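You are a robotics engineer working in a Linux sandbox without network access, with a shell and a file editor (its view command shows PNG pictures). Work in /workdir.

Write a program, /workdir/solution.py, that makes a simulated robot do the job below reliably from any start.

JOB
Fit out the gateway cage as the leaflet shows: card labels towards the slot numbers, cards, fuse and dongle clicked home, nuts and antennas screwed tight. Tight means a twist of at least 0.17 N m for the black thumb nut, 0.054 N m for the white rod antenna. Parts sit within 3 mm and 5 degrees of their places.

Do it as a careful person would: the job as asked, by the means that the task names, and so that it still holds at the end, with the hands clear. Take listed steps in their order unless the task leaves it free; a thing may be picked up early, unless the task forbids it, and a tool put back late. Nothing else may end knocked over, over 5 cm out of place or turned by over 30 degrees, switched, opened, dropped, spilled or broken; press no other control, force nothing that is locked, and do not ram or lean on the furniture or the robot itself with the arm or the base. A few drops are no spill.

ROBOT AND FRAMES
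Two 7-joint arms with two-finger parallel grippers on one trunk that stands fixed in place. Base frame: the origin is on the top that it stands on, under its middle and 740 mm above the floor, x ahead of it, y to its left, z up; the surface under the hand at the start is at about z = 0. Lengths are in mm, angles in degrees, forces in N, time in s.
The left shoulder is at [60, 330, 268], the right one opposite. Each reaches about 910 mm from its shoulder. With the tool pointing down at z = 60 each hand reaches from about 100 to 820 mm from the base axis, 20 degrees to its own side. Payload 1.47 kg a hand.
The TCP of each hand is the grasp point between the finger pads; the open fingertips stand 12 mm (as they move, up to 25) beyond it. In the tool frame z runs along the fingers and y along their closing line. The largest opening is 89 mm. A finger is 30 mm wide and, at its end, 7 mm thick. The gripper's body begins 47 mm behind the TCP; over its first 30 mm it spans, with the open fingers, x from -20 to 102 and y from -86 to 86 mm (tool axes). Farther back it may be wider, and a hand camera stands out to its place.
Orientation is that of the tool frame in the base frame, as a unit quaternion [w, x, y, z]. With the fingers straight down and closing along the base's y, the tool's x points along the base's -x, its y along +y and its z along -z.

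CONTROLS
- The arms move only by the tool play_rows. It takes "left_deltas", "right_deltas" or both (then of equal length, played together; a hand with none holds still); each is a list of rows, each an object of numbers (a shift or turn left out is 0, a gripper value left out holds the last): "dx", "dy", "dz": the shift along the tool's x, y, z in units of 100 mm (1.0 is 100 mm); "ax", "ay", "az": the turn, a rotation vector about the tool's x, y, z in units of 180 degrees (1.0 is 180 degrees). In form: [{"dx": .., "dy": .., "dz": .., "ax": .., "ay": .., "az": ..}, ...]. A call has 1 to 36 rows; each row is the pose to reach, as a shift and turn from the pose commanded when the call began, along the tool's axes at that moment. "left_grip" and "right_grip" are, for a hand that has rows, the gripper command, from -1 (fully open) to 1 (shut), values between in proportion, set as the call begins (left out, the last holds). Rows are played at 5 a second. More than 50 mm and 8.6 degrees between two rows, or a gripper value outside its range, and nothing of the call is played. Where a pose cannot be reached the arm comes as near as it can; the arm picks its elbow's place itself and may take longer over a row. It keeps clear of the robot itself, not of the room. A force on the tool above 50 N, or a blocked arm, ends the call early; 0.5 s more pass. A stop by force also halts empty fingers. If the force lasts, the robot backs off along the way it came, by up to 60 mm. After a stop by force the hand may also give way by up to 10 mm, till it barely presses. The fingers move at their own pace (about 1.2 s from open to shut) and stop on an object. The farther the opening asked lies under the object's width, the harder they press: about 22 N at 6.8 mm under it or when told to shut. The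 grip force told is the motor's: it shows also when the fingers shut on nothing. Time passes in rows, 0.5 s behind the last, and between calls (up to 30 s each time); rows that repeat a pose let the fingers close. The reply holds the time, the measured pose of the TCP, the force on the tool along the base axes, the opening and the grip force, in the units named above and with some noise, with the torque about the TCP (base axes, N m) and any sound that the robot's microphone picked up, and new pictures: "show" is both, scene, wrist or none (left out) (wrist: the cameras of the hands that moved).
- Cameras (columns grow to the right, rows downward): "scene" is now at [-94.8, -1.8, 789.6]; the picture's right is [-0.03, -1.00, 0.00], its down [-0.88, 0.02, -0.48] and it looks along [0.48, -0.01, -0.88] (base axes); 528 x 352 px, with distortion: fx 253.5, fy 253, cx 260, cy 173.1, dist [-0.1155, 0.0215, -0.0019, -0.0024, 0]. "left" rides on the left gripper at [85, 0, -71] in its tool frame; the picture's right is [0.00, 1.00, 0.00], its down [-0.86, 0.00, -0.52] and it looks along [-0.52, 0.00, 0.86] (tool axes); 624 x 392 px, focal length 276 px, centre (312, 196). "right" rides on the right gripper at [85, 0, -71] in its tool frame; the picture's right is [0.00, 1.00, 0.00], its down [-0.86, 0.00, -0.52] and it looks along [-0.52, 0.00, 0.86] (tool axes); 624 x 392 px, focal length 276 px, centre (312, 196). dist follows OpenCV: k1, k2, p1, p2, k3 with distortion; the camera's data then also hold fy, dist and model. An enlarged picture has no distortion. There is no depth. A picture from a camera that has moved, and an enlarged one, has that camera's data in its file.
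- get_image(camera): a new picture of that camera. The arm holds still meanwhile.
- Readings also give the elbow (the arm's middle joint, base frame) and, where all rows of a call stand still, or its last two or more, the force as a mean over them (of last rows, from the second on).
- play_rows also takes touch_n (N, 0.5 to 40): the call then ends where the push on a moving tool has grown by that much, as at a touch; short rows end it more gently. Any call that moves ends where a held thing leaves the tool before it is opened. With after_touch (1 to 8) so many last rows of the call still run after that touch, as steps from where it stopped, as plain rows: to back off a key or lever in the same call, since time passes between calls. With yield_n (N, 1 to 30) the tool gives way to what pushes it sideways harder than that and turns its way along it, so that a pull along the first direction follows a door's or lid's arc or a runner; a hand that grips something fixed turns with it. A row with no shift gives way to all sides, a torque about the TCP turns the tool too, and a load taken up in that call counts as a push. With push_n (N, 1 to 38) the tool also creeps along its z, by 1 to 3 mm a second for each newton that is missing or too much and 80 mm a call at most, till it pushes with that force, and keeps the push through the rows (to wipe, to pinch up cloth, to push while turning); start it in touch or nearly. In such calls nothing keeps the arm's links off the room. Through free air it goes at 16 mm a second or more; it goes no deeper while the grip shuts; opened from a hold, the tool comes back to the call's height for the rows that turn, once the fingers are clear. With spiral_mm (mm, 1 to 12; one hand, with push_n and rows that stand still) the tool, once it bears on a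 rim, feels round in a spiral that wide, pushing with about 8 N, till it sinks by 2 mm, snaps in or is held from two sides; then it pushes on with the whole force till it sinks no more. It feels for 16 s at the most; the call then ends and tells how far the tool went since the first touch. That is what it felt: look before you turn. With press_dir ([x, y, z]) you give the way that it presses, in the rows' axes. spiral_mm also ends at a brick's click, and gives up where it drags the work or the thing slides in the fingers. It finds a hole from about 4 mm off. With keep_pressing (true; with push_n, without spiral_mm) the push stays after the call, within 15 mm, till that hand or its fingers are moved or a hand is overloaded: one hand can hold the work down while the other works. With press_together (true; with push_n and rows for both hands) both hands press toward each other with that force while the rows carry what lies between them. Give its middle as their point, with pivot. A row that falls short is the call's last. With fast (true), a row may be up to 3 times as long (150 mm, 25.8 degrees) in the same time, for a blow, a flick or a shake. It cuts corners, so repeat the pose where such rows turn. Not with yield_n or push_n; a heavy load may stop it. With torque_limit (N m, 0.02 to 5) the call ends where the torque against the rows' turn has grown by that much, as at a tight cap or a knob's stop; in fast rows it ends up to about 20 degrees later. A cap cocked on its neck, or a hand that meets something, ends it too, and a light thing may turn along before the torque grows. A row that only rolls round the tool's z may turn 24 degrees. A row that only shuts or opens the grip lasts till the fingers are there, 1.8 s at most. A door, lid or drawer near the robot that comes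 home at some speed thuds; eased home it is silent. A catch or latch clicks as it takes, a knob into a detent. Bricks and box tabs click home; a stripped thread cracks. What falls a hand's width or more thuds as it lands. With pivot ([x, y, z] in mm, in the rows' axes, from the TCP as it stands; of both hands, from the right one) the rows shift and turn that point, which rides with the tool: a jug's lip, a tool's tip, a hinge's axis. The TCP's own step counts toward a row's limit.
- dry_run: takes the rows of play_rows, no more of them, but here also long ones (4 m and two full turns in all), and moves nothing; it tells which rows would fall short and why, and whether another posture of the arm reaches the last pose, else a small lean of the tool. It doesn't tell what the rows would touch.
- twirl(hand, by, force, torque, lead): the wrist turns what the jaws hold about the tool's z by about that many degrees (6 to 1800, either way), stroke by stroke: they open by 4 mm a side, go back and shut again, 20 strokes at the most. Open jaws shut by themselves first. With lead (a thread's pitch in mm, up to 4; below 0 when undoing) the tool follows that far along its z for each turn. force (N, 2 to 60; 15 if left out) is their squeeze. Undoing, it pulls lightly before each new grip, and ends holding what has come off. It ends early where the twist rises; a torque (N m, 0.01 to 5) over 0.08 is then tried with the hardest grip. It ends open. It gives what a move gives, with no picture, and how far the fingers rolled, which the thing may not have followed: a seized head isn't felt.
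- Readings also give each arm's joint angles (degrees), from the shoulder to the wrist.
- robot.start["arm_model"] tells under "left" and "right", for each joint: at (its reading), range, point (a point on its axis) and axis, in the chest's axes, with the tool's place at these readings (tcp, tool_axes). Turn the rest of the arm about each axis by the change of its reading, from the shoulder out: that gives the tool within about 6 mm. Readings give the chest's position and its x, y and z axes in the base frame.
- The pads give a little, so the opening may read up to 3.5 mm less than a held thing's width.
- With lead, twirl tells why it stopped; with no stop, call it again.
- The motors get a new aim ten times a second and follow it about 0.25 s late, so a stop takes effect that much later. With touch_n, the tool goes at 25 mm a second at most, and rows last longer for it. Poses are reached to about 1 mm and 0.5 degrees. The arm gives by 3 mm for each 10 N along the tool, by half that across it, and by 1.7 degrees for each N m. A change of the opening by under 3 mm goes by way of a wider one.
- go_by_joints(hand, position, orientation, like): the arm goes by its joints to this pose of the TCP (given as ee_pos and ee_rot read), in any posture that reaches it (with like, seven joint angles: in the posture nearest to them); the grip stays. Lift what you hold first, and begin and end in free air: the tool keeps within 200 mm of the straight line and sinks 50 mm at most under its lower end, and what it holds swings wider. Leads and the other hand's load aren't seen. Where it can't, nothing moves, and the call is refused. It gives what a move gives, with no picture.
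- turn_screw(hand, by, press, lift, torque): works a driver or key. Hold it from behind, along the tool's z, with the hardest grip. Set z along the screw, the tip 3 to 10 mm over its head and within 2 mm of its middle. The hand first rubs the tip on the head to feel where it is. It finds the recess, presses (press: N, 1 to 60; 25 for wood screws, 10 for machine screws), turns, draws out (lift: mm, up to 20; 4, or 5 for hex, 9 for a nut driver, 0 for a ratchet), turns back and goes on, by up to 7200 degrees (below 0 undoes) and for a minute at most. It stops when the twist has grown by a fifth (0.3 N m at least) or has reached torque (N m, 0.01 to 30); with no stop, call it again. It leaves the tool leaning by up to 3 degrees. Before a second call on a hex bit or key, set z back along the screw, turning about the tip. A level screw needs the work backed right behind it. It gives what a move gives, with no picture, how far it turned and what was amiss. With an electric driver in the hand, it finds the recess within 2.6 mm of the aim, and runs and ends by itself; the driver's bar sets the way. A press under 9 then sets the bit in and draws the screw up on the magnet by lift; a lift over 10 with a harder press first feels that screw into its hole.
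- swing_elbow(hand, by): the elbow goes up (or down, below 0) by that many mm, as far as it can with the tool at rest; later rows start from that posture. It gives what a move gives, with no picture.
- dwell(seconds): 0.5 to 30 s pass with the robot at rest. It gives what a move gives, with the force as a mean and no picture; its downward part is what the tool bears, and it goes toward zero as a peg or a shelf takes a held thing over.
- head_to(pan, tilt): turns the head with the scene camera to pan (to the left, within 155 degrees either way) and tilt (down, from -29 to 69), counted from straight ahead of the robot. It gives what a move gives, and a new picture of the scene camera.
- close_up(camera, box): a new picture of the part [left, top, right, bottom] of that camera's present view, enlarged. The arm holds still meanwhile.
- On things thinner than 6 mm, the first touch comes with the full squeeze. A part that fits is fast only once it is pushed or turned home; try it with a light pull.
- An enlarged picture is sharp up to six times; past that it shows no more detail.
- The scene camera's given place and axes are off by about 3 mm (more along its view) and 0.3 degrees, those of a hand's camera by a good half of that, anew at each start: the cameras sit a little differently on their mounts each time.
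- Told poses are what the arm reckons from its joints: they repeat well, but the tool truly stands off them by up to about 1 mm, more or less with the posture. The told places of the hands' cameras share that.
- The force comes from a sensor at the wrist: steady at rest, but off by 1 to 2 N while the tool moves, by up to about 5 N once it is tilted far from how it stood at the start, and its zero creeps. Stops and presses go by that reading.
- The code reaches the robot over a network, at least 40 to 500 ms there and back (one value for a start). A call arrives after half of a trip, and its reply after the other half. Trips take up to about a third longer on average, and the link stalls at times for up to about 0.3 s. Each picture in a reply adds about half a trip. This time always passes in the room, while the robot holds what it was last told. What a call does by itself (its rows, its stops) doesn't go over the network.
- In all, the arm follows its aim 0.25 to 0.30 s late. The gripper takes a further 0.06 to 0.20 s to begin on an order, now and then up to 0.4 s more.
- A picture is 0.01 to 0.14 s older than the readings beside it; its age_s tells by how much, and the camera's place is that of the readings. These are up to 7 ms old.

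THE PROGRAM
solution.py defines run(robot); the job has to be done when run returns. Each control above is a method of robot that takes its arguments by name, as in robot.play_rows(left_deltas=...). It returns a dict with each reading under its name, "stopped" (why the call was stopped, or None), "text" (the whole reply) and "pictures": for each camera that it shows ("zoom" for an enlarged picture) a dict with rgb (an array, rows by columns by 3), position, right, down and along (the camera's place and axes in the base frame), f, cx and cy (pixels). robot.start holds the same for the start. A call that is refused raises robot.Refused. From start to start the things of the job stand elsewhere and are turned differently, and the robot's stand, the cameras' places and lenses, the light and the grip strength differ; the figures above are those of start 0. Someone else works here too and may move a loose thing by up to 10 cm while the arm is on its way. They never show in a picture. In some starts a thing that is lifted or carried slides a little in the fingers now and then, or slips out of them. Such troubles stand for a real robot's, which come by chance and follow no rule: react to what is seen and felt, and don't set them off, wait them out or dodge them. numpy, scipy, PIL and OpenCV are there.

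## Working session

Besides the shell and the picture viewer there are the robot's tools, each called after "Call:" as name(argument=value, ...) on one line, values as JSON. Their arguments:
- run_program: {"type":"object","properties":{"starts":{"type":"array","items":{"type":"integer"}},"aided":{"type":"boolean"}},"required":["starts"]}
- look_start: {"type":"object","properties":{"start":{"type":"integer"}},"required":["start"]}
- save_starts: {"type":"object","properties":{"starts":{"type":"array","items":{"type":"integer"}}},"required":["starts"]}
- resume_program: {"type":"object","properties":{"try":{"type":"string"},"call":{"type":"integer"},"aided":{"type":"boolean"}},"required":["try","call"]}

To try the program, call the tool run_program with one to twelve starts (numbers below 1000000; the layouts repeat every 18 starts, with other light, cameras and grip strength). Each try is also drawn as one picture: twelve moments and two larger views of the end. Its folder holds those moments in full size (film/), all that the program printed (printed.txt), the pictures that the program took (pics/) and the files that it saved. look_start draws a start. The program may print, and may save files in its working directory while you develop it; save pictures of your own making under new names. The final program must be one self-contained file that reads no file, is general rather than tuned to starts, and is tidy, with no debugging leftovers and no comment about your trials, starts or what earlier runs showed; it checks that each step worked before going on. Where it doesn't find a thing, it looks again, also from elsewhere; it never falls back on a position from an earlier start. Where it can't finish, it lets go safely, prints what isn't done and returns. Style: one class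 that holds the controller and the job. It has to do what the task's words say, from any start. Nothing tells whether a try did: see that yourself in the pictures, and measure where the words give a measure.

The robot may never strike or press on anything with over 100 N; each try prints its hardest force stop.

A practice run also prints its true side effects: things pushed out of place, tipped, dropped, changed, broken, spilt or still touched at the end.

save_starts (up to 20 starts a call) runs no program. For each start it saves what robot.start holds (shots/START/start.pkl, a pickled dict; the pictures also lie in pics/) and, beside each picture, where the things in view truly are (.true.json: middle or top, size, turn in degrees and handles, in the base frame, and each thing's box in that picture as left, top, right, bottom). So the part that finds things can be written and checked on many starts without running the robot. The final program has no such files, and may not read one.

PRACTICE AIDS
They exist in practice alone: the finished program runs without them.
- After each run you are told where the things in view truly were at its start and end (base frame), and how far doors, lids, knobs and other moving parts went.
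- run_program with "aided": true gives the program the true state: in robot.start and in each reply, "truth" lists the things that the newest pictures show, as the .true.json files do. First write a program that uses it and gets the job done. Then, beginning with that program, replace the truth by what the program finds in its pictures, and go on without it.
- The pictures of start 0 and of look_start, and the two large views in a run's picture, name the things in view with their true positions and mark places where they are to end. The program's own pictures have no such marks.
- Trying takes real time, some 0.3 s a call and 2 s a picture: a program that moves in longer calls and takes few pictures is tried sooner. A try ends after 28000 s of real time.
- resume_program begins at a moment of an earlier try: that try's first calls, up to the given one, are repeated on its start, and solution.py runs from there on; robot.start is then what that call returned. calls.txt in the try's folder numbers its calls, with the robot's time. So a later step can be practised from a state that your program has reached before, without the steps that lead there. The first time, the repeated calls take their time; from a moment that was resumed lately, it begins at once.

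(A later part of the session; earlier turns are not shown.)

```bash
cd /workdir && cat src/07_views.py src/08_search.py
```

```text
# ---------------------------------------------------------------- pictures

EDGE_TURN = 10.0    # weight of an edge's direction against its place in a look-up
SHEET = 2000.0      # spacing that keeps views and colours apart in a look-up
UNHIDDEN = 15       # the bit of a pixel that the robot doesn't cover
MAT = np.array([86.0, 110.0, 122.0])


def white_balance(pictures):
    """Gains that bring the table's mat to its usual colour."""
    pixels = np.vstack([picture["rgb"][::6, ::6].reshape(-1, 3) for picture in pictures]) + 1.0
    blueness = pixels[:, 2] / pixels[:, 0]
    gains = MAT / np.median(pixels[blueness > np.percentile(blueness, 60)], 0)
    return np.clip(gains / gains[1], 0.88, 1.12) * np.clip(gains[1], 0.8, 1.25)


def colour_bits(image):
    """For each pixel, one bit for each colour of the palette that it may be."""
    hue, saturation, value = cv2.split(cv2.cvtColor(image, cv2.COLOR_RGB2HSV))
    hue = (hue + 30) % 360 - 30
    bits = np.zeros(hue.shape, np.uint16)
    for bit, (name, (h0, h1, s0, s1, v0, v1)) in enumerate(PALETTE.items()):
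        match = (hue >= h0) & (hue <= h1) & (saturation >= s0) & (saturation <= s1) & (value >= v0) & (value <= v1)
        if name == "black":
            match |= (saturation < 0.16) & (value < 92)
        bits |= match.astype(np.uint16) << bit
    return bits


def edge_bits(inside, outside):
    """The colours that an edge may bound: metal mirrors any, black shines grey and white is shaded."""
    value = inside.max(1)
    dull = np.ptp(inside, axis=1) < 0.16 * value
    return (colour_bits(np.vstack([inside, np.zeros((1, 3), np.float32)])[None])[0, :-1] | 1 << METAL | 1 << GREY
            | (dull & (value < np.minimum(outside.max(1), 130))) << BLACK
            | (dull & (value > 70) | (inside.min(1) > outside.min(1) + 25)) << WHITE)


def camera_pose(picture):
    pose = shift(*picture["position"])
    axes = np.column_stack([picture["right"], picture["down"], picture["along"]])
    pose[:3, :3] = Rotation.from_matrix(axes).as_matrix()
    return pose


def pixels_at(image, uv):
    """Interpolated pixel values at a list of picture points."""
    count = len(uv)
    grid = np.resize(uv.astype(np.float32), (count // 1024 + 1, 1024, 2))
    values = cv2.remap(image, grid, None, cv2.INTER_LINEAR, borderMode=cv2.BORDER_REPLICATE)
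    return values.reshape((-1,) + image.shape[2:])[:count]


def make_view(picture, pose, gains, blockers):
    """A picture with its colour classes and its edge points, each listed once for either side."""
    image = cv2.GaussianBlur(picture["rgb"].astype(np.float32), (0, 0), 0.9)
    gx, gy = (cv2.Scharr(image, cv2.CV_32F, *order, scale=1 / 32) for order in ((1, 0), (0, 1)))
    xx, yy, xy = dot(gx, gx), dot(gy, gy), dot(gx, gy)
    strength = np.sqrt((xx + yy + np.hypot(xx - yy, 2 * xy)) / 6)
    rows, columns = np.nonzero(strength[2:-2, 2:-2] > 1.2 + 3.5 * np.percentile(strength[::4, ::4], 25))
    at = (rows + 2, columns + 2)
    angle = np.arctan2(2 * xy[at], xx[at] - yy[at]) / 2
    uv, normal = np.column_stack(at[::-1]), np.column_stack([np.cos(angle), np.sin(angle)])
    here, before, after = strength[at], pixels_at(strength, uv - normal), pixels_at(strength, uv + normal)
    crest = (here > before) & (here >= after)
    offset = (after - before)[crest] / (2 * (2 * here - before - after)[crest])
    uv, normal = uv[crest] + offset[:, None] * normal[crest], normal[crest]
    uv, normal = np.vstack([uv, uv]), np.vstack([normal, -normal])
    image *= gains
    inside, outside = pixels_at(image, uv - 2 * normal), pixels_at(image, uv + 2 * normal)
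    view = Record(pose=pose, eye=pose[:3, 3], f=picture["f"], centre=np.array([picture["cx"], picture["cy"]]) - 0.5,
                  size=np.array(image.shape[1::-1]), blockers=blockers,
                  edges=np.column_stack([uv, EDGE_TURN * normal]), edge_colours=edge_bits(inside, outside))
    grid = (np.stack(np.meshgrid(*[np.arange(3.5, n, 8) for n in view.size]), -1) - view.centre) / view.f
    rays = rotated(pose, unit(np.dstack([grid, np.ones(grid.shape[:2])])))
    free, view.steep = (cv2.resize(mask.astype(np.uint8), view.size, interpolation=cv2.INTER_NEAREST) for mask in
                        (~hidden(view.eye, view.eye + 700 * rays, blockers), rays[..., Z] < -0.62))
    view.colours = (colour_bits(image) | 1 << UNHIDDEN) * free
    return view


def project(view, points):
    """Picture points, depths, and whether they fall inside the picture."""
    local = (points - view.eye) @ view.pose[:3, :3]
    depth = np.maximum(local[..., Z], 1.0)
    uv = view.centre + view.f * local[..., :2] / depth[..., None]
    return uv, depth, ((uv > 3) & (uv < view.size - 4)).all(-1) & (depth > 20)


def in_the_way(eye, centre, radius, solid):
    """Those boxes that may hide part of a ball from the eye."""
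    grown = solid[..., 4] + radius
    start, end = (dot(np.swapaxes(solid[..., :3], 1, 2), (point - solid[..., 3])[:, None]) for point in (eye, centre))
    pace = 1 / (end - start + 1e-12)
    enter, leave = (-start * pace - grown * abs(pace)).max(1), (-start * pace + grown * abs(pace)).min(1)
    return solid[np.maximum(enter, 0) < np.minimum(leave, 1)]


def outline(shape, pose, eye, others):
    """Edge points of a model that an eye sees, with their outward normals, in the model's frame."""
    edges, back = shape.edges, inv(pose)
    local_eye = placed(back, eye[None])[0]
    sight = unit(local_eye - edges.point)
    front_a, front_b = dot(sight, edges.face_a) > 0, dot(sight, edges.face_b) > 0
    outward = unit(np.cross(edges.along, sight))
    outward[dot(outward, edges.face_a + edges.face_b) < 0] *= -1
    shown = np.where(edges.radius > 0, (front_a != front_b) | ~edges.face_a.any(1), front_a | front_b)
    index = np.flatnonzero(shown & (abs(dot(sight, edges.along)) < 0.97))
    points = edges.point[index] + edges.radius[index, None] * outward[index]
    others = in_the_way(eye, placed(pose, shape.centre[None])[0], shape.radius, others)
    free = ~hidden(local_eye, points, joined([shape.opaque, moved(back, others)]))
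    return index[free], points[free], outward[index[free]]


def evidence(shape, views, around=None, reach=0.0):
    """The edge points of the views that have a model's colours, ready for look-up."""
    rows = [np.full((1, 4), -1e6)]
    for number, view in enumerate(views):
        near = True
        if around is not None:
            uv, depth, _ = project(view, around)
            near = norm(view.edges[:, :2] - uv) < 1.6 * view.f * reach / depth
        for colour in np.unique(shape.edges.colour):
            chosen = near & (view.edge_colours >> colour & 1 > 0)
            rows.append(view.edges[chosen] + [SHEET * number, SHEET * colour, 0, 0])
    return Record(views=views, tree=cKDTree(np.vstack(rows), balanced_tree=False, compact_nodes=False))


def sightings(shape, pose, views, others, most):
    """The model's edge points that show in the views, as flat arrays."""
    rows, middle = [], placed(pose, shape.centre[None])[0]
    for number, view in enumerate(views):
        uv, depth, _ = project(view, middle)
        if (abs(uv - view.size / 2) < view.size / 2 + view.f * shape.radius / depth).all():
            index, points, outward = outline(shape, pose, view.eye, joined([others, view.blockers]))
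            inside = project(view, placed(pose, points))[2]
            rows.append((np.full(inside.sum(), number), index[inside], points[inside], outward[inside]))
    if sum(len(row[0]) for row in rows) < 12:
        return None
    number, index, points, outward = map(np.concatenate, zip(*rows))
    keep = np.random.default_rng(0).permutation(len(number))[:most]
    number, index = number[keep], index[keep]
    return Record(view=number, index=index, point=points[keep], outward=outward[keep], total=len(points),
                  sheet=SHEET * np.column_stack([number, shape.edges.colour[index]]),
                  camera=np.array([view.pose for view in views])[number],
                  f=np.array([view.f for view in views])[number],
                  centre=np.array([view.centre for view in views])[number])


def misfit(seen, pose, tree, reach):
    """How far out the nearest like edge lies from each sighted point (mm), and mm per pixel."""
    local = ((placed(pose, seen.point) - seen.camera[:, :3, 3])[:, None] @ seen.camera[:, :3, :3])[:, 0]
    normal = (rotated(pose, seen.outward)[:, None] @ seen.camera[:, :3, :2])[:, 0]
    depth = np.maximum(local[:, Z], 1.0)
    uv = seen.sheet + seen.centre + seen.f[:, None] * local[:, :2] / depth[:, None]
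    pixel, normal = depth * norm(normal) / seen.f, unit(normal)
    distance, nearest = tree.query(np.column_stack([uv, EDGE_TURN * normal]),
                                   distance_upper_bound=6 + reach / np.median(pixel))
    found = tree.data[np.minimum(nearest, tree.n - 1)]
    across = dot(found[:, :2] - uv, normal)
    beside = norm(found[:, :2] - uv - across[:, None] * normal)
    alike = (np.isfinite(distance) & (dot(found[:, 2:], normal) > 0.87 * EDGE_TURN)
             & (beside < 2 + 0.6 * reach / pixel))
    return np.where(alike, across * pixel, 1e3), pixel


def fit(shape, pose, proof, others, slack, scales=(4, 2, 1, 0.4), most=700, frame=np.eye(4)):
    """Moves a model onto the edges in the views, from coarse to fine scales (mm).

    slack is how far it may move along and about the axes of a frame within it (mm, degrees).
    """
    prior, axes = pose, frame[:3, :3].T
    strain = np.block([[axes, np.cross(frame[:3, 3], axes)], [np.zeros((3, 3)), np.degrees(axes)]]) / np.c_[list(slack)]
    stiffness = strain.T @ strain
    seen, seen_at = None, None
    for scale in scales:
        if seen is None or np.hypot(*apart(seen_at, pose)) > 3:
            seen, seen_at = sightings(shape, pose, proof.views, others, most), pose
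        if seen is None:
            return Record(pose=pose, score=0.0, total=0, doubt=np.array(slack, float))
        slopes = np.column_stack([seen.outward, np.cross(seen.point, seen.outward)])
        for _ in range(6):
            error, pixel = misfit(seen, pose, proof.tree, 2.5 * scale)
            width = np.maximum(scale, 0.7 * pixel)
            weight = np.exp(-0.5 * (error / (1.3 * width)) ** 2) / width ** 2 * min(1, 100 / len(error))
            curvature = slopes.T @ (weight[:, None] * slopes) + stiffness
            pull = slopes.T @ (weight * error) - stiffness @ untwist(inv(prior) @ pose)
            damping = np.diag(np.repeat([1, shape.radius ** 2], 3)) * 0.05 / scale ** 2
            step = np.linalg.solve(curvature + damping, pull)
            pose = pose @ twist(step)
            if norm(step[:3]) + shape.radius * norm(step[3:]) < 0.1 * scale:
                break
    error, pixel = misfit(seen, pose, proof.tree, 1.0)
    match = np.exp(-0.5 * (error / np.maximum(max(scales[-1], 0.5), 0.7 * pixel)) ** 2)
    doubt = np.sqrt(np.diag(np.linalg.inv(curvature))) * np.repeat([1, 180 / np.pi], 3)
    return Record(pose=pose, score=match.mean(), total=seen.total, doubt=doubt, seen=seen, match=match, error=error)



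def mount_error(shape, pose, proof, others, slack):
    """How a camera truly sits against its told place, from its views of one thing all round."""
    stiffness = np.diag(1 / (np.array([*slack, 2, 2, 2, 0.3, 0.3, 0.3]) * np.tile(np.repeat([1, np.pi / 180], 3), 2)) ** 2)
    seen = sightings(shape, pose, proof.views, others, 4000)
    told, total = seen.camera, np.zeros(12)
    point, outward = (dot((inv(told) @ pose)[:, :3], np.column_stack([rows, np.full(len(rows), one)])[:, None])
                      for rows, one in ((seen.point, 1), (seen.outward, 0)))
    slopes = np.column_stack([seen.outward, np.cross(seen.point, seen.outward), -outward, -np.cross(point, outward)])
    for scale in np.repeat([2, 1, 0.5, 0.3], 5):
        seen.camera = told @ twist(total[6:])
        error, pixel = misfit(seen, pose @ twist(total[:6]), proof.tree, 2.5 * scale)
        width = np.maximum(scale, 0.5 * pixel)
        weight = 0.2 * np.exp(-0.5 * (error / (1.3 * width)) ** 2) / width ** 2
        total += np.linalg.solve(slopes.T @ (weight[:, None] * slopes) + stiffness,
                                 slopes.T @ (weight * error) - stiffness @ total)
    return twist(total[6:]), pose @ twist(total[:6])


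# ---------------------------------------------------------------- finding things

CELL = 4.0
HEADINGS = 8
PLAINEST_FIRST = ("red card", "yellow card", "orange card", "green card", "fan", "blue card", "black card",
                  "lock bar", "filter", "dongle", "fuse", "antenna", "nut")
LEANING = [(15, 0), (30, 0), (45, 0)] + list(itertools.product((60, 71, 81, 91, 101, 112), range(-30, 31, 10)))


def rests(kind):
    """The tilts and rolls in which a thing rests on a flat surface, and those in which it may be propped."""
    if kind in LEVEL:
        return [(0, 0)], []
    if kind == "lock bar":
        return [(0, 0)], [(4, 0), (8, 0), (14, 0), (20, 0), (28, 0), (0, 90)]
    if kind == "nut":
        return [(0, 0), (48, 0), (90, 0), (180, 0)], [(20, 0), (130, 0)]
    if kind in ("fuse", "antenna", "dongle"):
        return [(0, 0), (90, 0)], [(12, 0), (75, 0), (105, 0), (0, 90)]
    return [(0, 0), (81 if "card" in kind else 90, 0)], LEANING


def look_volume(views, low, high):
    """For each cell over the table, the share of the views that show there each colour, and edges of each heading."""
    origin = np.array([low[X], low[Y], -CELL])
    nx, ny = ((np.array(high) - low) / CELL).astype(int)
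    counts = np.zeros((32, ny, nx, 16 + HEADINGS), np.uint8)
    for view in views:
        lens = np.array([[view.f, 0, view.centre[0]], [0, view.f, view.centre[1]], [0, 0, 1]])
        bits, edges = view.colours * view.steep, view.edges[:len(view.edges) // 2]
        edges = edges[bits[edges[:, 1].astype(int), edges[:, 0].astype(int)] > 0]
        rays = rotated(view.pose, np.column_stack([(edges[:, :2] - view.centre) / view.f, np.ones(len(edges))]))
        across = unit(np.cross(rays, edges[:, 3:1:-1] * [1, -1] @ view.pose[:3, :2].T)[:, :2])
        heading = np.floor(np.arctan2(across[:, Y], across[:, X]) * HEADINGS / np.pi).astype(int)
        channels = 16 + np.array([[heading], [heading + 1]]) % HEADINGS
        for level, layer in enumerate(counts):
            plane = (lens @ (inv(view.pose) @ shift(*origin) @ shift(z=CELL * level))[:3])[:, [X, Y, 3]] * [CELL, CELL, 1]
            warped = cv2.warpPerspective(bits, plane, (nx, ny), flags=cv2.INTER_NEAREST | cv2.WARP_INVERSE_MAP)
            layer[..., :16] += np.unpackbits(warped.view(np.uint8), bitorder="little").reshape(ny, nx, 16)
            places = (view.eye - origin + rays * (origin[Z] + CELL * level - view.eye[Z]) / rays[:, Z:])[:, :2]
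            cells = np.clip(np.round([(places + side * across) / CELL for side in SIDES]), 0, [nx - 1, ny - 1]).astype(int)
            layer[cells[..., Y], cells[..., X], channels] += 1
    for layer in counts:
        layer[:] = np.minimum(layer / np.maximum(layer[..., UNHIDDEN, None], np.float32(2)), 1) * 255
        layer[[0, -1]] = layer[:, [0, -1]] = 0
    return Record(share=np.ascontiguousarray(np.moveaxis(counts, -1, 0)), origin=origin)


def stencil(thing, lean):
    """What a leaning model shows from above: colours within, none of them around it, and level edges."""
    shape = thing.shape
    eye, faces, pick = np.array([0, 0, 500.0]), shape.faces, np.random.default_rng(0).permutation
    points = placed(lean, faces.point)
    up = (rotated(lean, faces.normal)[:, Z] > 0.3) & ~hidden(eye, points, moved(lean, shape.opaque))
    index, rim, outward = outline(shape, lean, eye, boxes())
    rim, outward, along = placed(lean, rim), rotated(lean, outward), rotated(lean, shape.edges.along[index])
    clear = ~hidden(eye, 2 * (rim + 7 * outward) - eye, moved(lean, shape.solid))
    inner, outer, lines = (pick(np.flatnonzero(mask))[:most] for mask, most in
                           ((up, 90), (clear, 40), (abs(along[:, Z]) < 0.6, 80)))
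    weights = np.bincount(faces.colour[inner])[faces.colour[inner]] ** -0.6
    colour = COLOURS.index("red") if thing.kind == "cage" else np.bincount(faces.colour[up]).argmax()
    like = points[up & (faces.colour == colour)]
    anchor = like[np.argmin(norm(like - like.mean(0)))]
    return Record(point=np.vstack([points[inner], (rim + 7 * outward)[outer], rim[lines]]) - anchor,
                  colour=np.concatenate([faces.colour[inner], shape.edges.colour[index[outer]]]),
                  heading=np.degrees(np.arctan2(along[lines, X], -along[lines, Y])), anchor=anchor, key=colour,
                  weight=np.concatenate([0.6 * weights / weights.sum(), np.full(len(outer), -0.5 / len(outer)),
                                         np.full(len(lines), 1 / len(lines))]) / 255)


def hunches(thing, leans, volume, heights, support, count):
    """The poses, well apart and not under other things, in which a leaning thing suits the volume best."""
    shape, flat = thing.shape, volume.share.ravel()
    strides, cells, found = np.array(volume.share.strides), {}, []
    for tilt, roll in leans:
        lean = turn(X, roll) @ turn(Y, tilt)
        marks = stencil(thing, lean)
        if marks.key not in cells:
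            places = np.argwhere(volume.share[marks.key] > 60)[:, ::-1]
            cells[marks.key] = places[volume.origin[Z] + CELL * places[:, Z] > heights[places[:, Y], places[:, X]]]
        places = cells[marks.key]
        lowest = volume.origin[Z] + CELL * places[:, Z] - marks.anchor[Z] + foot(shape, lean)
        places = places[(lowest > -4) & (lowest < support[places[:, Y], places[:, X]])]
        starts, order = places @ strides[:0:-1], np.random.default_rng(0).permutation(len(marks.point))
        for yaw in np.linspace(0, 360, int(0.8 * norm(marks.point[:, :2]).max()) * bool(len(places)), endpoint=False):
            channels = np.append(marks.colour, 16 + np.round((marks.heading + yaw) * HEADINGS / 180) % HEADINGS)
            offsets = np.column_stack([np.round(rotated(turn(Z, yaw), marks.point) / CELL), channels]).astype(int) @ strides[::-1]
            best, scores = np.arange(len(starts)), 0
            for batch, keep in zip(np.split(order, [10, 40]), (1500, 150, 150)):
                scores = scores + marks.weight[batch] @ flat.take(offsets[batch, None] + starts[best], mode="clip")
                kept = np.argpartition(-scores, min(keep, len(scores) - 1))[:keep]
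                best, scores = best[kept], scores[kept]
            for _ in range(5):
                k = scores.argmax()
                found.append((scores[k], places[best[k]], yaw, marks.anchor, lean))
                scores[abs(places[best] - places[best[k]]).max(1) < 4] = 0
    found.sort(key=lambda hunch: -hunch[0])
    corners, chosen = shape.centre + 0.7 * shape.radius * np.vstack([np.eye(3), -np.eye(3)]), []
    for score, place, yaw, anchor, lean in found[:400]:
        pose = shift(*volume.origin + CELL * place) @ turn(Z, yaw) @ shift(*-anchor) @ lean
        here = placed(pose, corners[2::3] if thing.kind in ROUND else corners)
        fresh = all(max(norm(here[:, None] - there).min(1).max(), norm(here[-1] - there[-1])) > 6 for _, there in chosen)
        nearby = sum(norm(here.mean(0) - there.mean(0)) < 0.6 * shape.radius for _, there in chosen)
        if score > 0.3 and fresh and nearby < count / 3 and len(chosen) < count:
            chosen.append((pose, here))
    return [pose for pose, _ in chosen]


def skyline(volume, solid):
    """How high the boxes stand over each column of a volume."""
    heights = np.full(volume.share.shape[2:], -9.0)
    signs = np.array(list(itertools.product(SIDES, repeat=3)))
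    outlines = [box[:, 3] + (signs * box[:, 4]) @ box[:, :3].T for box in solid]
    for points in sorted(outlines, key=lambda points: points[:, Z].max()):
        hull = cv2.convexHull(np.round((points - volume.origin)[:, :2] / CELL).astype(np.int32))
        cv2.fillConvexPoly(heights, hull, points[:, Z].max())
    return heights


def foot(shape, pose):
    return placed(pose, shape.edges.point)[:, Z].min()


def loose_slack(kind):
    return (8, 8, 1, 0.3, 0.3, 8) if kind in LEVEL else (8, 8, 8, 10, 10, 10)


def candidates(thing, volume, views, others):
    """Fitted poses that a thing may have, the likeliest first; one that was lifted may lie on other things."""
    kind, shape, results, heights = thing.kind, thing.shape, [], skyline(volume, others)
    support = (3 if kind in LEVEL else 16) + thing.lifted * cv2.dilate(heights.clip(0), np.ones((21, 21)))
    stable, propped = rests(kind)
    slack = loose_slack(kind)
    for leans, count in [([lean], 6) for lean in stable] + [(propped, 9)]:
        for pose in hunches(thing, leans, volume, heights, support, count):
            middle = placed(pose, shape.centre[None])[0]
            near = sorted((view for view in views if project(view, middle)[2]), key=lambda view: norm(view.eye - middle))[:7]
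            result = fit(shape, pose, evidence(shape, near, middle, shape.radius + 10), others, slack, (3, 1.5, 0.7), 300)
            tilt, lowest = np.degrees(np.arccos(np.clip(result.pose[Z, Z], -1, 1))), foot(shape, result.pose)
            likely = 0.3 if lowest < -4 else 1 if min(abs(tilt - rest) for rest, _ in stable) < 5 else 0.8
            likely *= (result.total + 10) / (result.total + 40)
            results.append(Record(pose=result.pose, merit=likely * merit(shape, result, near, others)))
    return sorted(results, key=lambda result: -result.merit)


def merit(shape, result, views, others):
    return result.score * result.total / (result.total + 10) * np.sqrt(colour_match(shape, result.pose, views, others))


def colour_match(shape, pose, views, others):
    """The share of a model's faces that have their colour in the views, small pieces counting more."""
    faces, hits, tries = shape.faces, np.zeros(len(COLOURS)), np.zeros(len(COLOURS))
    points, normals = placed(pose, faces.point), rotated(pose, faces.normal)
    middle = placed(pose, shape.centre[None])[0]
    lit = normals[:, Z] > np.where(np.isin(faces.colour, (WHITE, METAL)), 0.5, -0.1)
    for view in views:
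        uv, _, inside = project(view, points)
        index = np.flatnonzero(inside & lit & (dot(normals, unit(view.eye - points)) > 0.35))
        solid = joined([moved(pose, shape.opaque), in_the_way(view.eye, middle, shape.radius, others)])
        index = index[~hidden(view.eye, points[index], solid)]
        bits = view.colours[tuple(np.round(uv[index, ::-1]).astype(int).T)]
        np.add.at(hits, faces.colour[index], bits >> faces.colour[index] & 1)
        np.add.at(tries, faces.colour[index], bits >> UNHIDDEN)
    return (hits / np.sqrt(tries + 1)).sum() / max(np.sqrt(tries).sum(), 1)


def straightened(picture):
    """A picture of the head's camera without its lens's distortion."""
    lens, plain = (np.array([[picture["f"], 0, picture["cx"]], [0, fy, picture["cy"]], [0, 0, 1]])
                   for fy in (picture.get("fy", picture["f"]), picture["f"]))
    return {**picture, "rgb": cv2.undistort(picture["rgb"], lens, np.array(picture.get("dist", [0.0] * 5)), None, plain)}


def colours_at(picture, points):
    """A picture's colours where it shows the points, not a number for those outside it."""
    local = placed(inv(camera_pose(picture)), points.reshape(-1, 3))
    uv = [picture["cx"], picture["cy"]] + picture["f"] * local[:, :2] / np.maximum(local[:, Z:], 1)
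    colours = pixels_at(cv2.blur(picture["rgb"], (3, 3)), uv) + 3.0
    colours[((uv < 0) | (uv > picture["rgb"].shape[1::-1])).any(1)] = np.nan
    return colours.reshape(points.shape)


def table_corners(pictures):
    """The near right and the far left corner of the blue mat."""
    grid = np.stack(np.meshgrid(np.arange(-200, 1000, 4.0), np.arange(-1100, 1100, 4.0), [0.0]), -1)[:, :, 0]
    colours = np.array([colours_at(picture, grid) for picture in pictures])
    blueness = colours[..., 2] / colours[..., 0]
    usual = np.nanpercentile(blueness[:, norm(grid - [300, 0, 0]) < 350], 80)
    mat = cv2.morphologyEx((blueness > 0.87 * usual).any(0).astype(np.uint8), cv2.MORPH_OPEN, np.ones((7, 7)))
    _, patches, sizes, _ = cv2.connectedComponentsWithStats(cv2.dilate(mat, np.ones((25, 25))))
    points = grid[(patches == 1 + sizes[1:, cv2.CC_STAT_AREA].argmax()) & (mat > 0)]
    return np.percentile(points[:, :2], [0.1, 99.9], axis=0)


def leaflet_pose(pictures, low, high):
    """Where the leaflet leans at the back of the table, by the bright rim of its lower half."""
    rim = np.array([(0, y, -1, 0) for y in np.linspace(-200, 200, 21)]
                   + [(x, 210 * side, 0, side) for x in np.linspace(10, 150, 10) for side in SIDES])
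    pairs = np.pad([rim[:, :2] + away * rim[:, 2:] for away in (-6, 8)], ((0, 0), (0, 0), (0, 1)))
    x, y, yaw = np.meshgrid(high[X] - np.arange(150, 280, 5), np.arange(low[Y] + 200, high[Y] - 200, 6), np.arange(-8, 9, 2))
    poses = (shift(x, y) @ turn(Z, yaw) @ turn(Y, -LEAFLET_SLOPE)).reshape(-1, 1, 4, 4)
    contrast = 0
    for picture in pictures:
        red = colours_at(picture, placed(poses, pairs))[..., 0]
        contrast = contrast + np.nansum(np.clip(red[:, 0] - red[:, 1], -20, 60), 1)
    return poses[contrast.argmax(), 0]
```

```bash
cd /workdir && cat src/09_grasps.py src/10_class.py src/20_motion.py
```

```text
# ---------------------------------------------------------------- ways to hold the things

def handhold(frame, width, half, cost=0.0, least=90.0):
    """Two opposite faces. The fingers close along the frame's y and best come along its z."""
    return Record(frame=frame, width=width, half=half, cost=cost, least=least)


def handholds(kind):
    above, beside = turn(X, 180), turn(Y, 90) @ turn(Z, 90)
    if kind in ROUND:
        middle, width, half = {"nut": (11.5, 23.7, 6.5), "fuse": (23, 14, 11), "antenna": (33, 12.6, 31)}[kind]
        return [handhold(shift(z=middle) @ above, width, (4, half), least=50)]
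    if kind == "dongle":
        return [handhold(shift(z=27) @ turn(Z, 90) @ above, 9, (8, 17)), handhold(shift(z=27) @ above, 18, (4, 17), 8, 55)]
    if kind == "lock bar":
        return [handhold(shift(x, 0, 4.3) @ turn(X, roll), width, (15, half), 0.4 * abs(x), 150)
                for x in (-45, 0, 45) for roll, width, half in ((180, 14.2, 4.3), (90, 8.6, 7.1))]
    middle, width = (1.2, 2.4) if "card" in kind else (-33, 70.4) if kind == "fan" else (-34.2, 67.5)
    return [handhold(shift(z=11.5) @ above, 30, (4.5 if kind == "filter" else 6, 8.5), least=70),
            *[handhold(shift(0, 42 * end, middle) @ beside, width, (14, 4.6 if kind == "filter" else 11.5),
                       20 * (end > 0 and "card" in kind)) for end in SIDES]]


def hands_at(tools, widths, spare, back=0.0):
    """Boxes of hands at tool poses, shut on the widths, opened by spare, and so drawn back."""
    widths, index = np.unique(np.broadcast_to(widths, len(tools)), return_inverse=True)
    opened = [hand_boxes(min(width + spare, WIDE_OPEN)) for width in widths]
    swept = [joined([finger_boxes(width)[::5], hand] + [moved(shift(z=-back), hand)] * (back > 0))
             for width, hand in zip(widths, opened)]
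    return moved(tools, np.array(swept)[index])


@functools.cache
def grasps_of(kind):
    """The tool poses in a thing's frame whose pads cover enough of a handhold.

    Each has a width, a cost and a further cost as the grasp that fits the thing. A thin plate may
    be pinched askew: it settles between the pads as it is lifted. The grasps of a round thing
    repeat, turned about its axis, after the first distinct ones.
    """
    rows = []
    for hold in handholds(kind):
        angle, side, depth = (values.ravel() for values in np.meshgrid(
            np.arange(-180, 180, 15), (0, -4, 4, -8, 8, -13, 13, -19, 19, -26, 26), (5.5, 7, 8.5, 10, 12, 14, 17, 20)))
        face = np.array([(x, 0, z) for x in spread(hold.half[0], 0.5) for z in spread(hold.half[1], 0.5)])
        local = placed(inv(turn(Y, angle) @ shift(side)), face)
        along = np.where(abs(local[..., X]) < 15, local[..., Z], 1e3)
        tips = along.min(1) - 0.25 + depth
        area = 0.25 * (along < np.minimum(tips, 99)[:, None]).sum(1)
        angle, side, depth, tips, area = (values[area >= hold.least] for values in (angle, side, depth, tips, area))
        pads, to_tcp = hold.frame @ turn(Y, angle) @ shift(side, 0, tips - 4), shift(z=4 - fingertip(hold.width))
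        cost = hold.cost + 30 * hold.least / np.minimum(area, 2.6 * hold.least) + 0.2 * abs(side) + 0.05 * depth
        lean = np.where(hold.frame[Z, Z] < -0.9, abs(angle), 180)
        final = np.where(lean + abs(side) == 0 if kind in TIGHT else lean <= 45, 0.035 * lean ** 2, np.inf)
        for skew, flip in itertools.product((0, -12, 12, -22, 22) if hold.width < 5 else (0,), turn(Z, [0, 180])):
            poses = pads @ turn(X, skew) @ to_tcp @ flip
            free = gap(hands_at(poses, hold.width + 6 + abs(skew) / 3, 8 - abs(skew) / 3), SHAPES[kind].solid) > 1.3
            rows.append([values[free] for values in (poses, pads @ to_tcp @ flip, np.full(len(cost), hold.width),
                                                     cost + 2.5 * abs(skew), final)])
    poses, settled, width, cost, final = map(np.concatenate, zip(*rows))
    spins = turn(Z, np.arange(0, 180, 15 if kind in ROUND else 180))[:, None]
    return Record(poses=np.vstack(spins @ poses), settled=np.vstack(spins @ settled), width=np.tile(width, len(spins)),
                  cost=np.tile(cost, len(spins)), final=final)


def one_grasp(grasps, index, spare):
    return Record(pose=grasps.poses[index], settled=grasps.settled[index], width=grasps.width[index],
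                  opening=min(grasps.width[index] + spare, WIDE_OPEN))


def sharing_costs(grasps, index, pose, width):
    """How cramped some grasps are by another hand's grasp of the same thing; infinite where they clash."""
    cost = np.full(len(index), np.inf)
    across = grasps.poses[index, :3, Z] @ pose[:3, Z] < 0.55
    if across.any():
        room = gap(hands_at(grasps.poses[index[across]], grasps.width[index[across]], 10), hands_at(pose[None], width, 8)[0], 5)
        cost[across] = np.where(room > 1, (5 - room) ** 2, np.inf)
    return cost


def passing_costs(grasps, index, finals):
    """What it costs, from some grasps, for the other hand to take the thing in one of its final grasps."""
    cost, finals = np.full(len(finals), np.inf), finals + grasps.cost
    order = np.argsort(finals)[:np.isfinite(finals).sum()]
    for k in order[np.unique(np.geomspace(1, len(order), 40).astype(int)) - 1] if len(order) else ():
        index = index[cost[index] > finals[k] + 5]
        cost[index] = np.minimum(cost[index], finals[k] + sharing_costs(grasps, index, grasps.poses[k], grasps.width[k]))
    return cost


def like_turns(kind, step=15):
    """The turns about its own z that leave a thing the same."""
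    return turn(Z, np.arange(0, 360, step if kind in ROUND else 360 if "card" in kind else 180))


def slant(tools):
    """How far tools point from straight down."""
    return np.degrees(np.arccos(np.clip(-tools[..., Z, Z], -1, 1)))


def lowest_point(solid):
    return (solid[..., Z, 3] - dot(abs(solid[..., Z, :3]), solid[..., 4])).min(-1)


def middle_of(thing):
    return placed(thing.pose, thing.shape.centre[None])[0]


def levelled(pose):
    return shift(*pose[:2, 3]) @ turn(Z, np.degrees(np.arctan2(pose[Y, X] - pose[X, Y], pose[X, X] + pose[Y, Y])))


# ---------------------------------------------------------------- the job

PLATES = CAGE_TOP + 2.4
STANDOFF = 35.0             # from where the fingers go straight in to a grasp
HANDOVER, REGRASP = 35, 200  # what a handover, and putting down to grasp anew, cost beside a posture's strain
SURE, FAIR = 0.5, 0.33      # merits of a fit that needs no closer look, and that counts as found
HEAVIEST = 2.0              # N; a thing that pulls harder on the hand is caught on something
ATTEMPTS = 9


class CageFitter:
    def __init__(self, robot):
        self.robot, self.state, self.random = robot, dict(robot.start), np.random.default_rng(0)
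        self.arms, self.held, self.things = {}, dict.fromkeys(HANDS), []
        for hand in HANDS:
            arm = robot.start["arm_model"][hand]
            sign = np.sign(arm["axis"][0][Z])
            self.arms[hand] = Record(shoulder=np.add(arm["point"][0], robot.start["chest position"]),
                                     limits=np.array(arm["range"]), signs=np.array([sign, 1] * 3 + [sign]),
                                     camera_error=np.eye(4), gains=None)
        self.room, self.table, self.cage_moved = None, None, False
        self.cage = self.add("cage")
        self.trays = [self.add("tray") for _ in range(2)]
        self.steps = self.leaflet_steps()

    def add(self, kind, seat=None, name=None):
        """Adds a thing to look for; seat is its place in the cage's frame."""
        self.things.append(Record(kind=kind, name=name or kind, shape=SHAPES[kind], seat=seat, pose=None,
                                  entry=ENTRY.get(kind, CAGE_DEPTH), facing=0.0, failed=[],
                                  lifted=False, clicked=False, fitted=False))
        return self.things[-1]

    def leaflet_steps(self):
        cards = ((2, "green"), (1, "red"), (4, "black"), (3, "yellow"), (7, "orange"), (6, "blue"), (5, "green"))
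        slots = dict(enumerate(SLOTS, 1))
        return [self.add("fan", shift(-77, 0, CAGE_TOP)), self.add("filter", shift(-97, 0, CAGE_TOP)),
                *[self.add(f"{colour} card", shift(slots[n], 0, CAGE_TOP), f"{colour} card of slot {n}") for n, colour in cards],
                self.add("lock bar", shift(0, STUDS[0][Y], PLATES + 0.3)),
                *[self.add("nut", shift(*stud, PLATES + 8.7), f"nut {n}") for n, stud in enumerate(STUDS, 1)],
                self.add("fuse", shift(slots[1], SOCKET_Y, PLATES)), self.add("dongle", shift(slots[4], SOCKET_Y, PLATES)),
                *[self.add("antenna", shift(slots[n], SOCKET_Y, CAGE_TOP + 5.5), f"antenna of slot {n}") for n in (3, 7)]]

    def say(self, text):
        print(f"{self.state['time']:6.0f} s  {text}")

    # ------------------------------------------------------------ controller

    def call(self, control, **arguments):
        """Calls a control, keeps its readings and notices when a held thing clicks or is gone."""
        reply = getattr(self.robot, control)(**arguments)
        self.state = {**self.state, **reply}
        for hand, held in self.held.items():
            if held and "snap" in str(reply.get("heard")):
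                held.thing.clicked = True
            if held and self.opening(hand) < EMPTY:
                self.held[hand], thing = None, held.thing
                fall = shift(z=-np.arange(0, 400, 2)) @ self.tool(hand) @ held.mount
                thing.pose = fall[np.argmax(gap(moved(fall, thing.shape.opaque), self.surroundings(thing)) < -1)]
                raise RuntimeError(f"the {thing.name} slipped out of the fingers")
        return reply

    def tool(self, hand):
        w, x, y, z = self.state[hand + "_ee_rot"]
        pose = shift(*self.state[hand + "_ee_pos"])
        pose[:3, :3] = Rotation.from_quat([x, y, z, w]).as_matrix()
        return pose

    def joints(self, hand):
        return np.array(self.state[hand + "_joint angles"], float)

    def opening(self, hand):
        return float(np.clip(self.state[hand + "_gripper_width"], 0, WIDE_OPEN))

    def force(self, hand):
        return np.array(self.state[hand + "_wrist_force"], float)

    def play(self, hand, steps, opening=None, **options):
        """Plays steps (shift, rotation vector in radians) from the commanded pose."""
        scale = [100, 100, 100, np.pi, np.pi, np.pi]
        options[hand + "_deltas"] = [dict(zip(("dx", "dy", "dz", "ax", "ay", "az"), step.tolist()))
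                                     for step in np.asarray(steps) / scale]
        if opening is not None:
            options[hand + "_grip"] = float(np.clip(1 - 2 * opening / WIDE_OPEN, -1, 1))
        return self.call("play_rows", **options)

    def glide(self, hand, goal, pace=35.0, rest=0, **options):
        """Moves the tool in a straight line, pace mm a row, then stands still for rest rows."""
        step = untwist(inv(self.tool(hand)) @ goal)
        count = max(1, np.ceil(norm(step[:3]) / pace), np.ceil(np.degrees(norm(step[3:])) / 7))
        count = int(min(count, 36 - rest))
        shares = np.minimum(np.arange(1, count + rest + 1) / count, 1)
        return self.play(hand, shares[:, None] * step, **options)

    def settle(self, hand, goal):
        """Takes out what is left of the way to a pose in free air."""
        for _ in range(2):
            if max(apart(self.tool(hand), goal)) > 0.6:
                self.glide(hand, self.tool(hand) @ twist(0.7 * untwist(inv(self.tool(hand)) @ goal)), rest=1, touch_n=6)

    def insist(self, reply):
        if reply["stopped"]:
            raise RuntimeError(f"a move was stopped: {reply['stopped']}")

    def grip(self, hand, opening):
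        return self.play(hand, np.zeros((2, 6)), opening)

    # ------------------------------------------------------------ arm postures and paths

    def link_poses(self, hand, joints):
        """Poses of the seven links and of the tool."""
        arm = self.arms[hand]
        pose, poses = shift(*arm.shoulder), []
        for i, axis in enumerate(JOINT_AXES):
            pose = pose @ shift(*JOINT_OFFSETS[i]) @ turn(axis, arm.signs[i] * joints[..., i])
            poses.append(pose)
        return poses + [pose @ FLANGE_TO_TCP]

    def postures(self, hand, goals):
        """Joint angles and their strain for tool poses, for several elbow places and both ways of the wrist."""
        arm = self.arms[hand]
        swivel = np.radians([0, *np.outer([15, 35, 60, 90, 20, 30, 42, 55, 70, 85], SIDES).flat])
        flip = np.repeat([1, -1], [9, 12])
        flange = (goals @ inv(FLANGE_TO_TCP))[..., None, :3, :]
        upper, fore, (out, _, up) = JOINT_OFFSETS[2] + JOINT_OFFSETS[3], JOINT_OFFSETS[4], JOINT_OFFSETS[6]
        straight = np.arctan2(upper[X], upper[Z]) - np.arctan2(fore[X], fore[Z])
        hub = flange[..., 3] - up * flange[..., Z] - arm.shoulder + np.zeros((len(swivel), 3))
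        wrist = hub
        for _ in range(12):
            bend = (dot(wrist, wrist) - upper @ upper - fore @ fore) / (2 * norm(upper) * norm(fore))
            q4 = np.arccos(np.clip(bend, -1, 1)) + straight
            ahead = upper[X] + fore[X] * np.cos(q4) + fore[Z] * np.sin(q4)
            above = upper[Z] - fore[X] * np.sin(q4) + fore[Z] * np.cos(q4)
            level = wrist[..., X] ** 2 + wrist[..., Y] ** 2 - (ahead * np.sin(swivel)) ** 2
            radius = np.sqrt(np.maximum(level, 0))
            q1 = np.arctan2(wrist[..., Y], wrist[..., X]) - np.arctan2(ahead * np.sin(swivel), radius)
            q2 = np.arctan2(radius, wrist[..., Z]) - np.arctan2(ahead * np.cos(swivel), above)
            rows = [flange[..., i, :3] for i in (X, Y, Z)]
            for axis, angle in zip(JOINT_AXES, (q1, q2, swivel, q4)):
                i, j, cos, sin = (axis + 1) % 3, (axis + 2) % 3, np.cos(angle)[..., None], np.sin(angle)[..., None]
                rows[i], rows[j] = cos * rows[i] + sin * rows[j], cos * rows[j] - sin * rows[i]
            q7 = np.arctan2(flip * rows[Z][..., Y], -flip * rows[Z][..., X])
            offset = np.cos(q7)[..., None] * flange[..., X] - np.sin(q7)[..., None] * flange[..., Y]
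            miss = hub - out * offset - wrist
            wrist = wrist + 0.8 * miss
        q5 = np.arctan2(flip * rows[Y][..., Z], flip * rows[X][..., Z])
        q6 = flip * np.arccos(np.clip(rows[Z][..., Z], -1, 1))
        joints = np.degrees(np.stack(np.broadcast_arrays(q1, q2, swivel, q4, q5, q6, q7), -1)) * arm.signs
        joints = (joints + 180) % 360 - 180
        spare = np.minimum(joints - arm.limits[:, 0], arm.limits[:, 1] - joints).min(-1)
        strain = (20 * swivel ** 2 + 0.02 * np.maximum(35 - spare, 0) ** 2 + 2 * q5 ** 2
                  + 0.03 * np.maximum(joints[..., 3] - 140, 0) ** 2
                  + 150 * np.maximum(0.6 - abs(np.sin(q6)), 0) ** 2)
        usable = ((norm(miss) < 1) & (level > 60 ** 2) & (spare > 7) & (abs(np.sin(q6)) > 0.25)
                  & (abs(joints[..., 0]) < 150) & (joints[..., 3] > 40))
        return joints, np.where(usable, strain, np.inf)

    def load_boxes(self, hand):
        """The hand with what it holds, in the tool's frame."""
        held = self.held[hand]
        own = hand_boxes(self.opening(hand))
        return joined([own, moved(held.mount, held.thing.shape.solid)]) if held else own

    def arm_boxes(self, hand, joints=None, load=None):
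        """Boxes of the links and of the loaded hand, as they stand now unless told otherwise."""
        poses = self.link_poses(hand, self.joints(hand) if joints is None else joints)
        return (joined([moved(pose, link) for pose, link in zip(poses, LINKS[hand])]),
                moved(poses[-1], self.load_boxes(hand) if load is None else load))

    def surroundings(self, *without, part="solid"):
        """Boxes of the room, the robot's stand and every known thing that no hand holds."""
        skipped = list(without) + [held.thing for held in self.held.values() if held]
        return joined([self.room] + [moved(thing.pose, getattr(thing.shape, part)) for thing in self.things
                                     if thing.pose is not None and not any(thing is s for s in skipped)])

    def leeway(self, hand, joints, load, obstacles):
        """Room to spare for the links and for the loaded hand in each posture."""
        links, tool = self.arm_boxes(hand, joints, load)
        for_links = np.minimum(gap(links[:, 2:], obstacles), gap(links[:, 7:], links[:, :3]) + 10) - 12
        return for_links, np.minimum(gap(tool, obstacles), gap(tool, links[:, :7]) - 5)

    def airspace(self, hand, other_joints=None):
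        """What an arm keeps clear of on its way: the room, the other arm and all that may stand on the table."""
        return joined([self.surroundings(), CLUTTER, *self.arm_boxes(OTHER[hand], other_joints)])

    def options(self, hand, chains, penalty=0.0, load=None, obstacles=None, most=1500):
        """Yields, best first, the chains of tool poses that the arm can follow in one posture.

        The hand has to be in free air at a chain's first pose, the links at all of them.
        Unless obstacles are given, the other arm is taken to be parked.
        """
        load = self.load_boxes(hand) if load is None else load
        obstacles = self.airspace(hand, PARKED[OTHER[hand]]) if obstacles is None else obstacles
        joints, strain = self.postures(hand, chains)
        for k in range(1, chains.shape[1]):
            steps = sum(abs(joints[:, k - 1, :, None, i] - joints[:, k, None, :, i]) for i in (0, 2, 4, 6))
            rows, nearest = np.arange(len(chains))[:, None], (steps + strain[:, k, None]).argmin(-1)
            joints[:, k], strain[:, k] = joints[rows, k, nearest], strain[rows, k, nearest]
        way = abs(joints[:, 0] - self.joints(hand)).max(-1)
        cost = strain.max(1) + 0.04 * way + np.reshape(penalty, (-1, 1))
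        cost[(abs(np.diff(joints, axis=1)) > 70).any((1, 3))] = np.inf
        order = np.argsort(cost, axis=None)[:min(np.isfinite(cost).sum(), most)]
        for first in range(0, len(order), 30):
            chain, branch = np.unravel_index(order[first:first + 30], cost.shape)
            tried = joints[chain, :, branch]
            for_links, for_hand = (room.reshape(tried.shape[:2]) for room in
                                   self.leeway(hand, tried.reshape(-1, 7), load, obstacles))
            for k in np.flatnonzero((for_links.min(1) > 0) & (for_hand[:, 0] > 5)):
                yield Record(hand=hand, index=chain[k], poses=chains[chain[k]], joints=tried[k],
                             cost=cost[chain[k], branch[k]])

    def route(self, hand, goal):
        """Postures on a free way to the goal posture, each reached by plain joint motion, or None."""
        start, load, obstacles = self.joints(hand), self.load_boxes(hand), self.airspace(hand)
        ends = np.array([start, goal])
        ends_links, ends_hand = self.leeway(hand, ends, load, obstacles)

        def free(a, b):
            joints = np.linspace(a, b, int(abs(a - b).max() / 3) + 3)
            path = self.link_poses(hand, joints)[-1][:, :3, 3]
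            if (norm(path - np.linspace(path[0], path[-1], len(path))).max() > 180
                    or path[:, Z].min() < min(path[0, Z], path[-1, Z]) - 40):
                return False
            for_links, for_hand = self.leeway(hand, joints, load, obstacles)
            from_ends = abs(joints[:, None] - ends).max(-1)
            return ((for_links > np.minimum((ends_links - 4 + 0.1 * from_ends).min(1), 0)).all()
                    and (for_hand > np.minimum((np.minimum(ends_hand - 3, 6) + 0.3 * from_ends).min(1), 20)).all())

        if free(start, goal):
            return [goal]
        lifted, strain = self.postures(hand, shift(z=np.array([50, 110, 180]))[:, None] @ self.link_poses(hand, ends)[-1])
        nearest = np.argmin(abs(lifted - ends[:, None]).sum(-1) + strain, -1)
        lifted = np.take_along_axis(lifted, nearest[..., None, None], 2).reshape(-1, 7)
        line = np.linspace(start, goal, 5)
        raised = np.vstack([line + share * (PARKED[hand] - line) * [0, 1, 1, 1, 1, 1, 0] for share in (0.15, 0.35, 0.7)])
        blends = self.random.dirichlet([1, 1, 0.8], 40) @ np.array([start, goal, PARKED[hand]])
        blends[10:] += self.random.normal(0, 15, (30, 7))
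        limits = self.arms[hand].limits + [6, -6]
        nodes = np.vstack([ends, np.clip(np.vstack([lifted, raised, PARKED[hand], blends]), *limits.T)])
        usable = np.minimum(*self.leeway(hand, nodes, load, obstacles)) > 2
        nodes = nodes[usable | (np.arange(len(nodes)) < 2)]
        lengths, checked = norm(nodes[:, None] - nodes) + 40, set()
        for _ in range(500):
            before = dijkstra(lengths, indices=0, return_predecessors=True)[1]
            if before[1] < 0:
                break
            path = [1]
            while path[0]:
                path.insert(0, before[path[0]])
            for leg in zip(path, path[1:]):
                if leg not in checked and not free(*nodes[list(leg)]):
                    lengths[leg] = lengths[leg[::-1]] = np.inf
                    break
                checked.add(leg)
            else:
                return list(nodes[path[1:]])
        return None

    def travel(self, hand, goal, tries=3):
        """Brings the arm into a posture through free air; tells whether there was a way."""
        route = self.route(hand, goal)
        try:
            for joints in route or []:
                pose = self.link_poses(hand, joints)[-1]
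                x, y, z, w = Rotation.from_matrix(pose[:3, :3]).as_quat().tolist()
                self.insist(self.call("go_by_joints", hand=hand, position=pose[:3, 3].tolist(),
                                      orientation=[w, x, y, z], like=joints.tolist()))
        except self.robot.Refused:
            between = self.random.dirichlet([4, 2, 1]) @ np.array([self.joints(hand), goal, PARKED[hand]])
            if tries and min(self.leeway(hand, between[None], self.load_boxes(hand), self.airspace(hand))) > 10:
                self.travel(hand, between, 0)
            return tries > 0 and self.travel(hand, goal, tries - 1)
        return route is not None

    def take_up(self, options):
        """Travels to the start of the best of the options that there is a way to, and gives it, or None."""
        for option in itertools.islice(options, 0, 40, 8):
            if self.travel(option.hand, option.joints[0]):
                return option
        return None

    def park(self, hand):
        """Takes an arm out of the way, the other one first if that blocks it."""
        def retire(arm):
            self.rise(arm)
            return self.travel(arm, np.append(PARKED[arm][:6], np.clip(self.joints(arm)[6], -60, 60)))

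        parked = abs(self.joints(hand) - PARKED[hand])[:6].max() < 8
        if not (parked or retire(hand) or retire(OTHER[hand]) and retire(hand)):
            raise RuntimeError(f"the {hand} arm can't get out of the way")

    def rise(self, hand):
        """Lifts the hand and its load straight up, over all that stands on the table."""
        missing = CRUISE - lowest_point(moved(self.tool(hand), self.load_boxes(hand)))
        if missing > 12:
            self.insist(self.glide(hand, shift(z=missing) @ self.tool(hand), pace=15))
```

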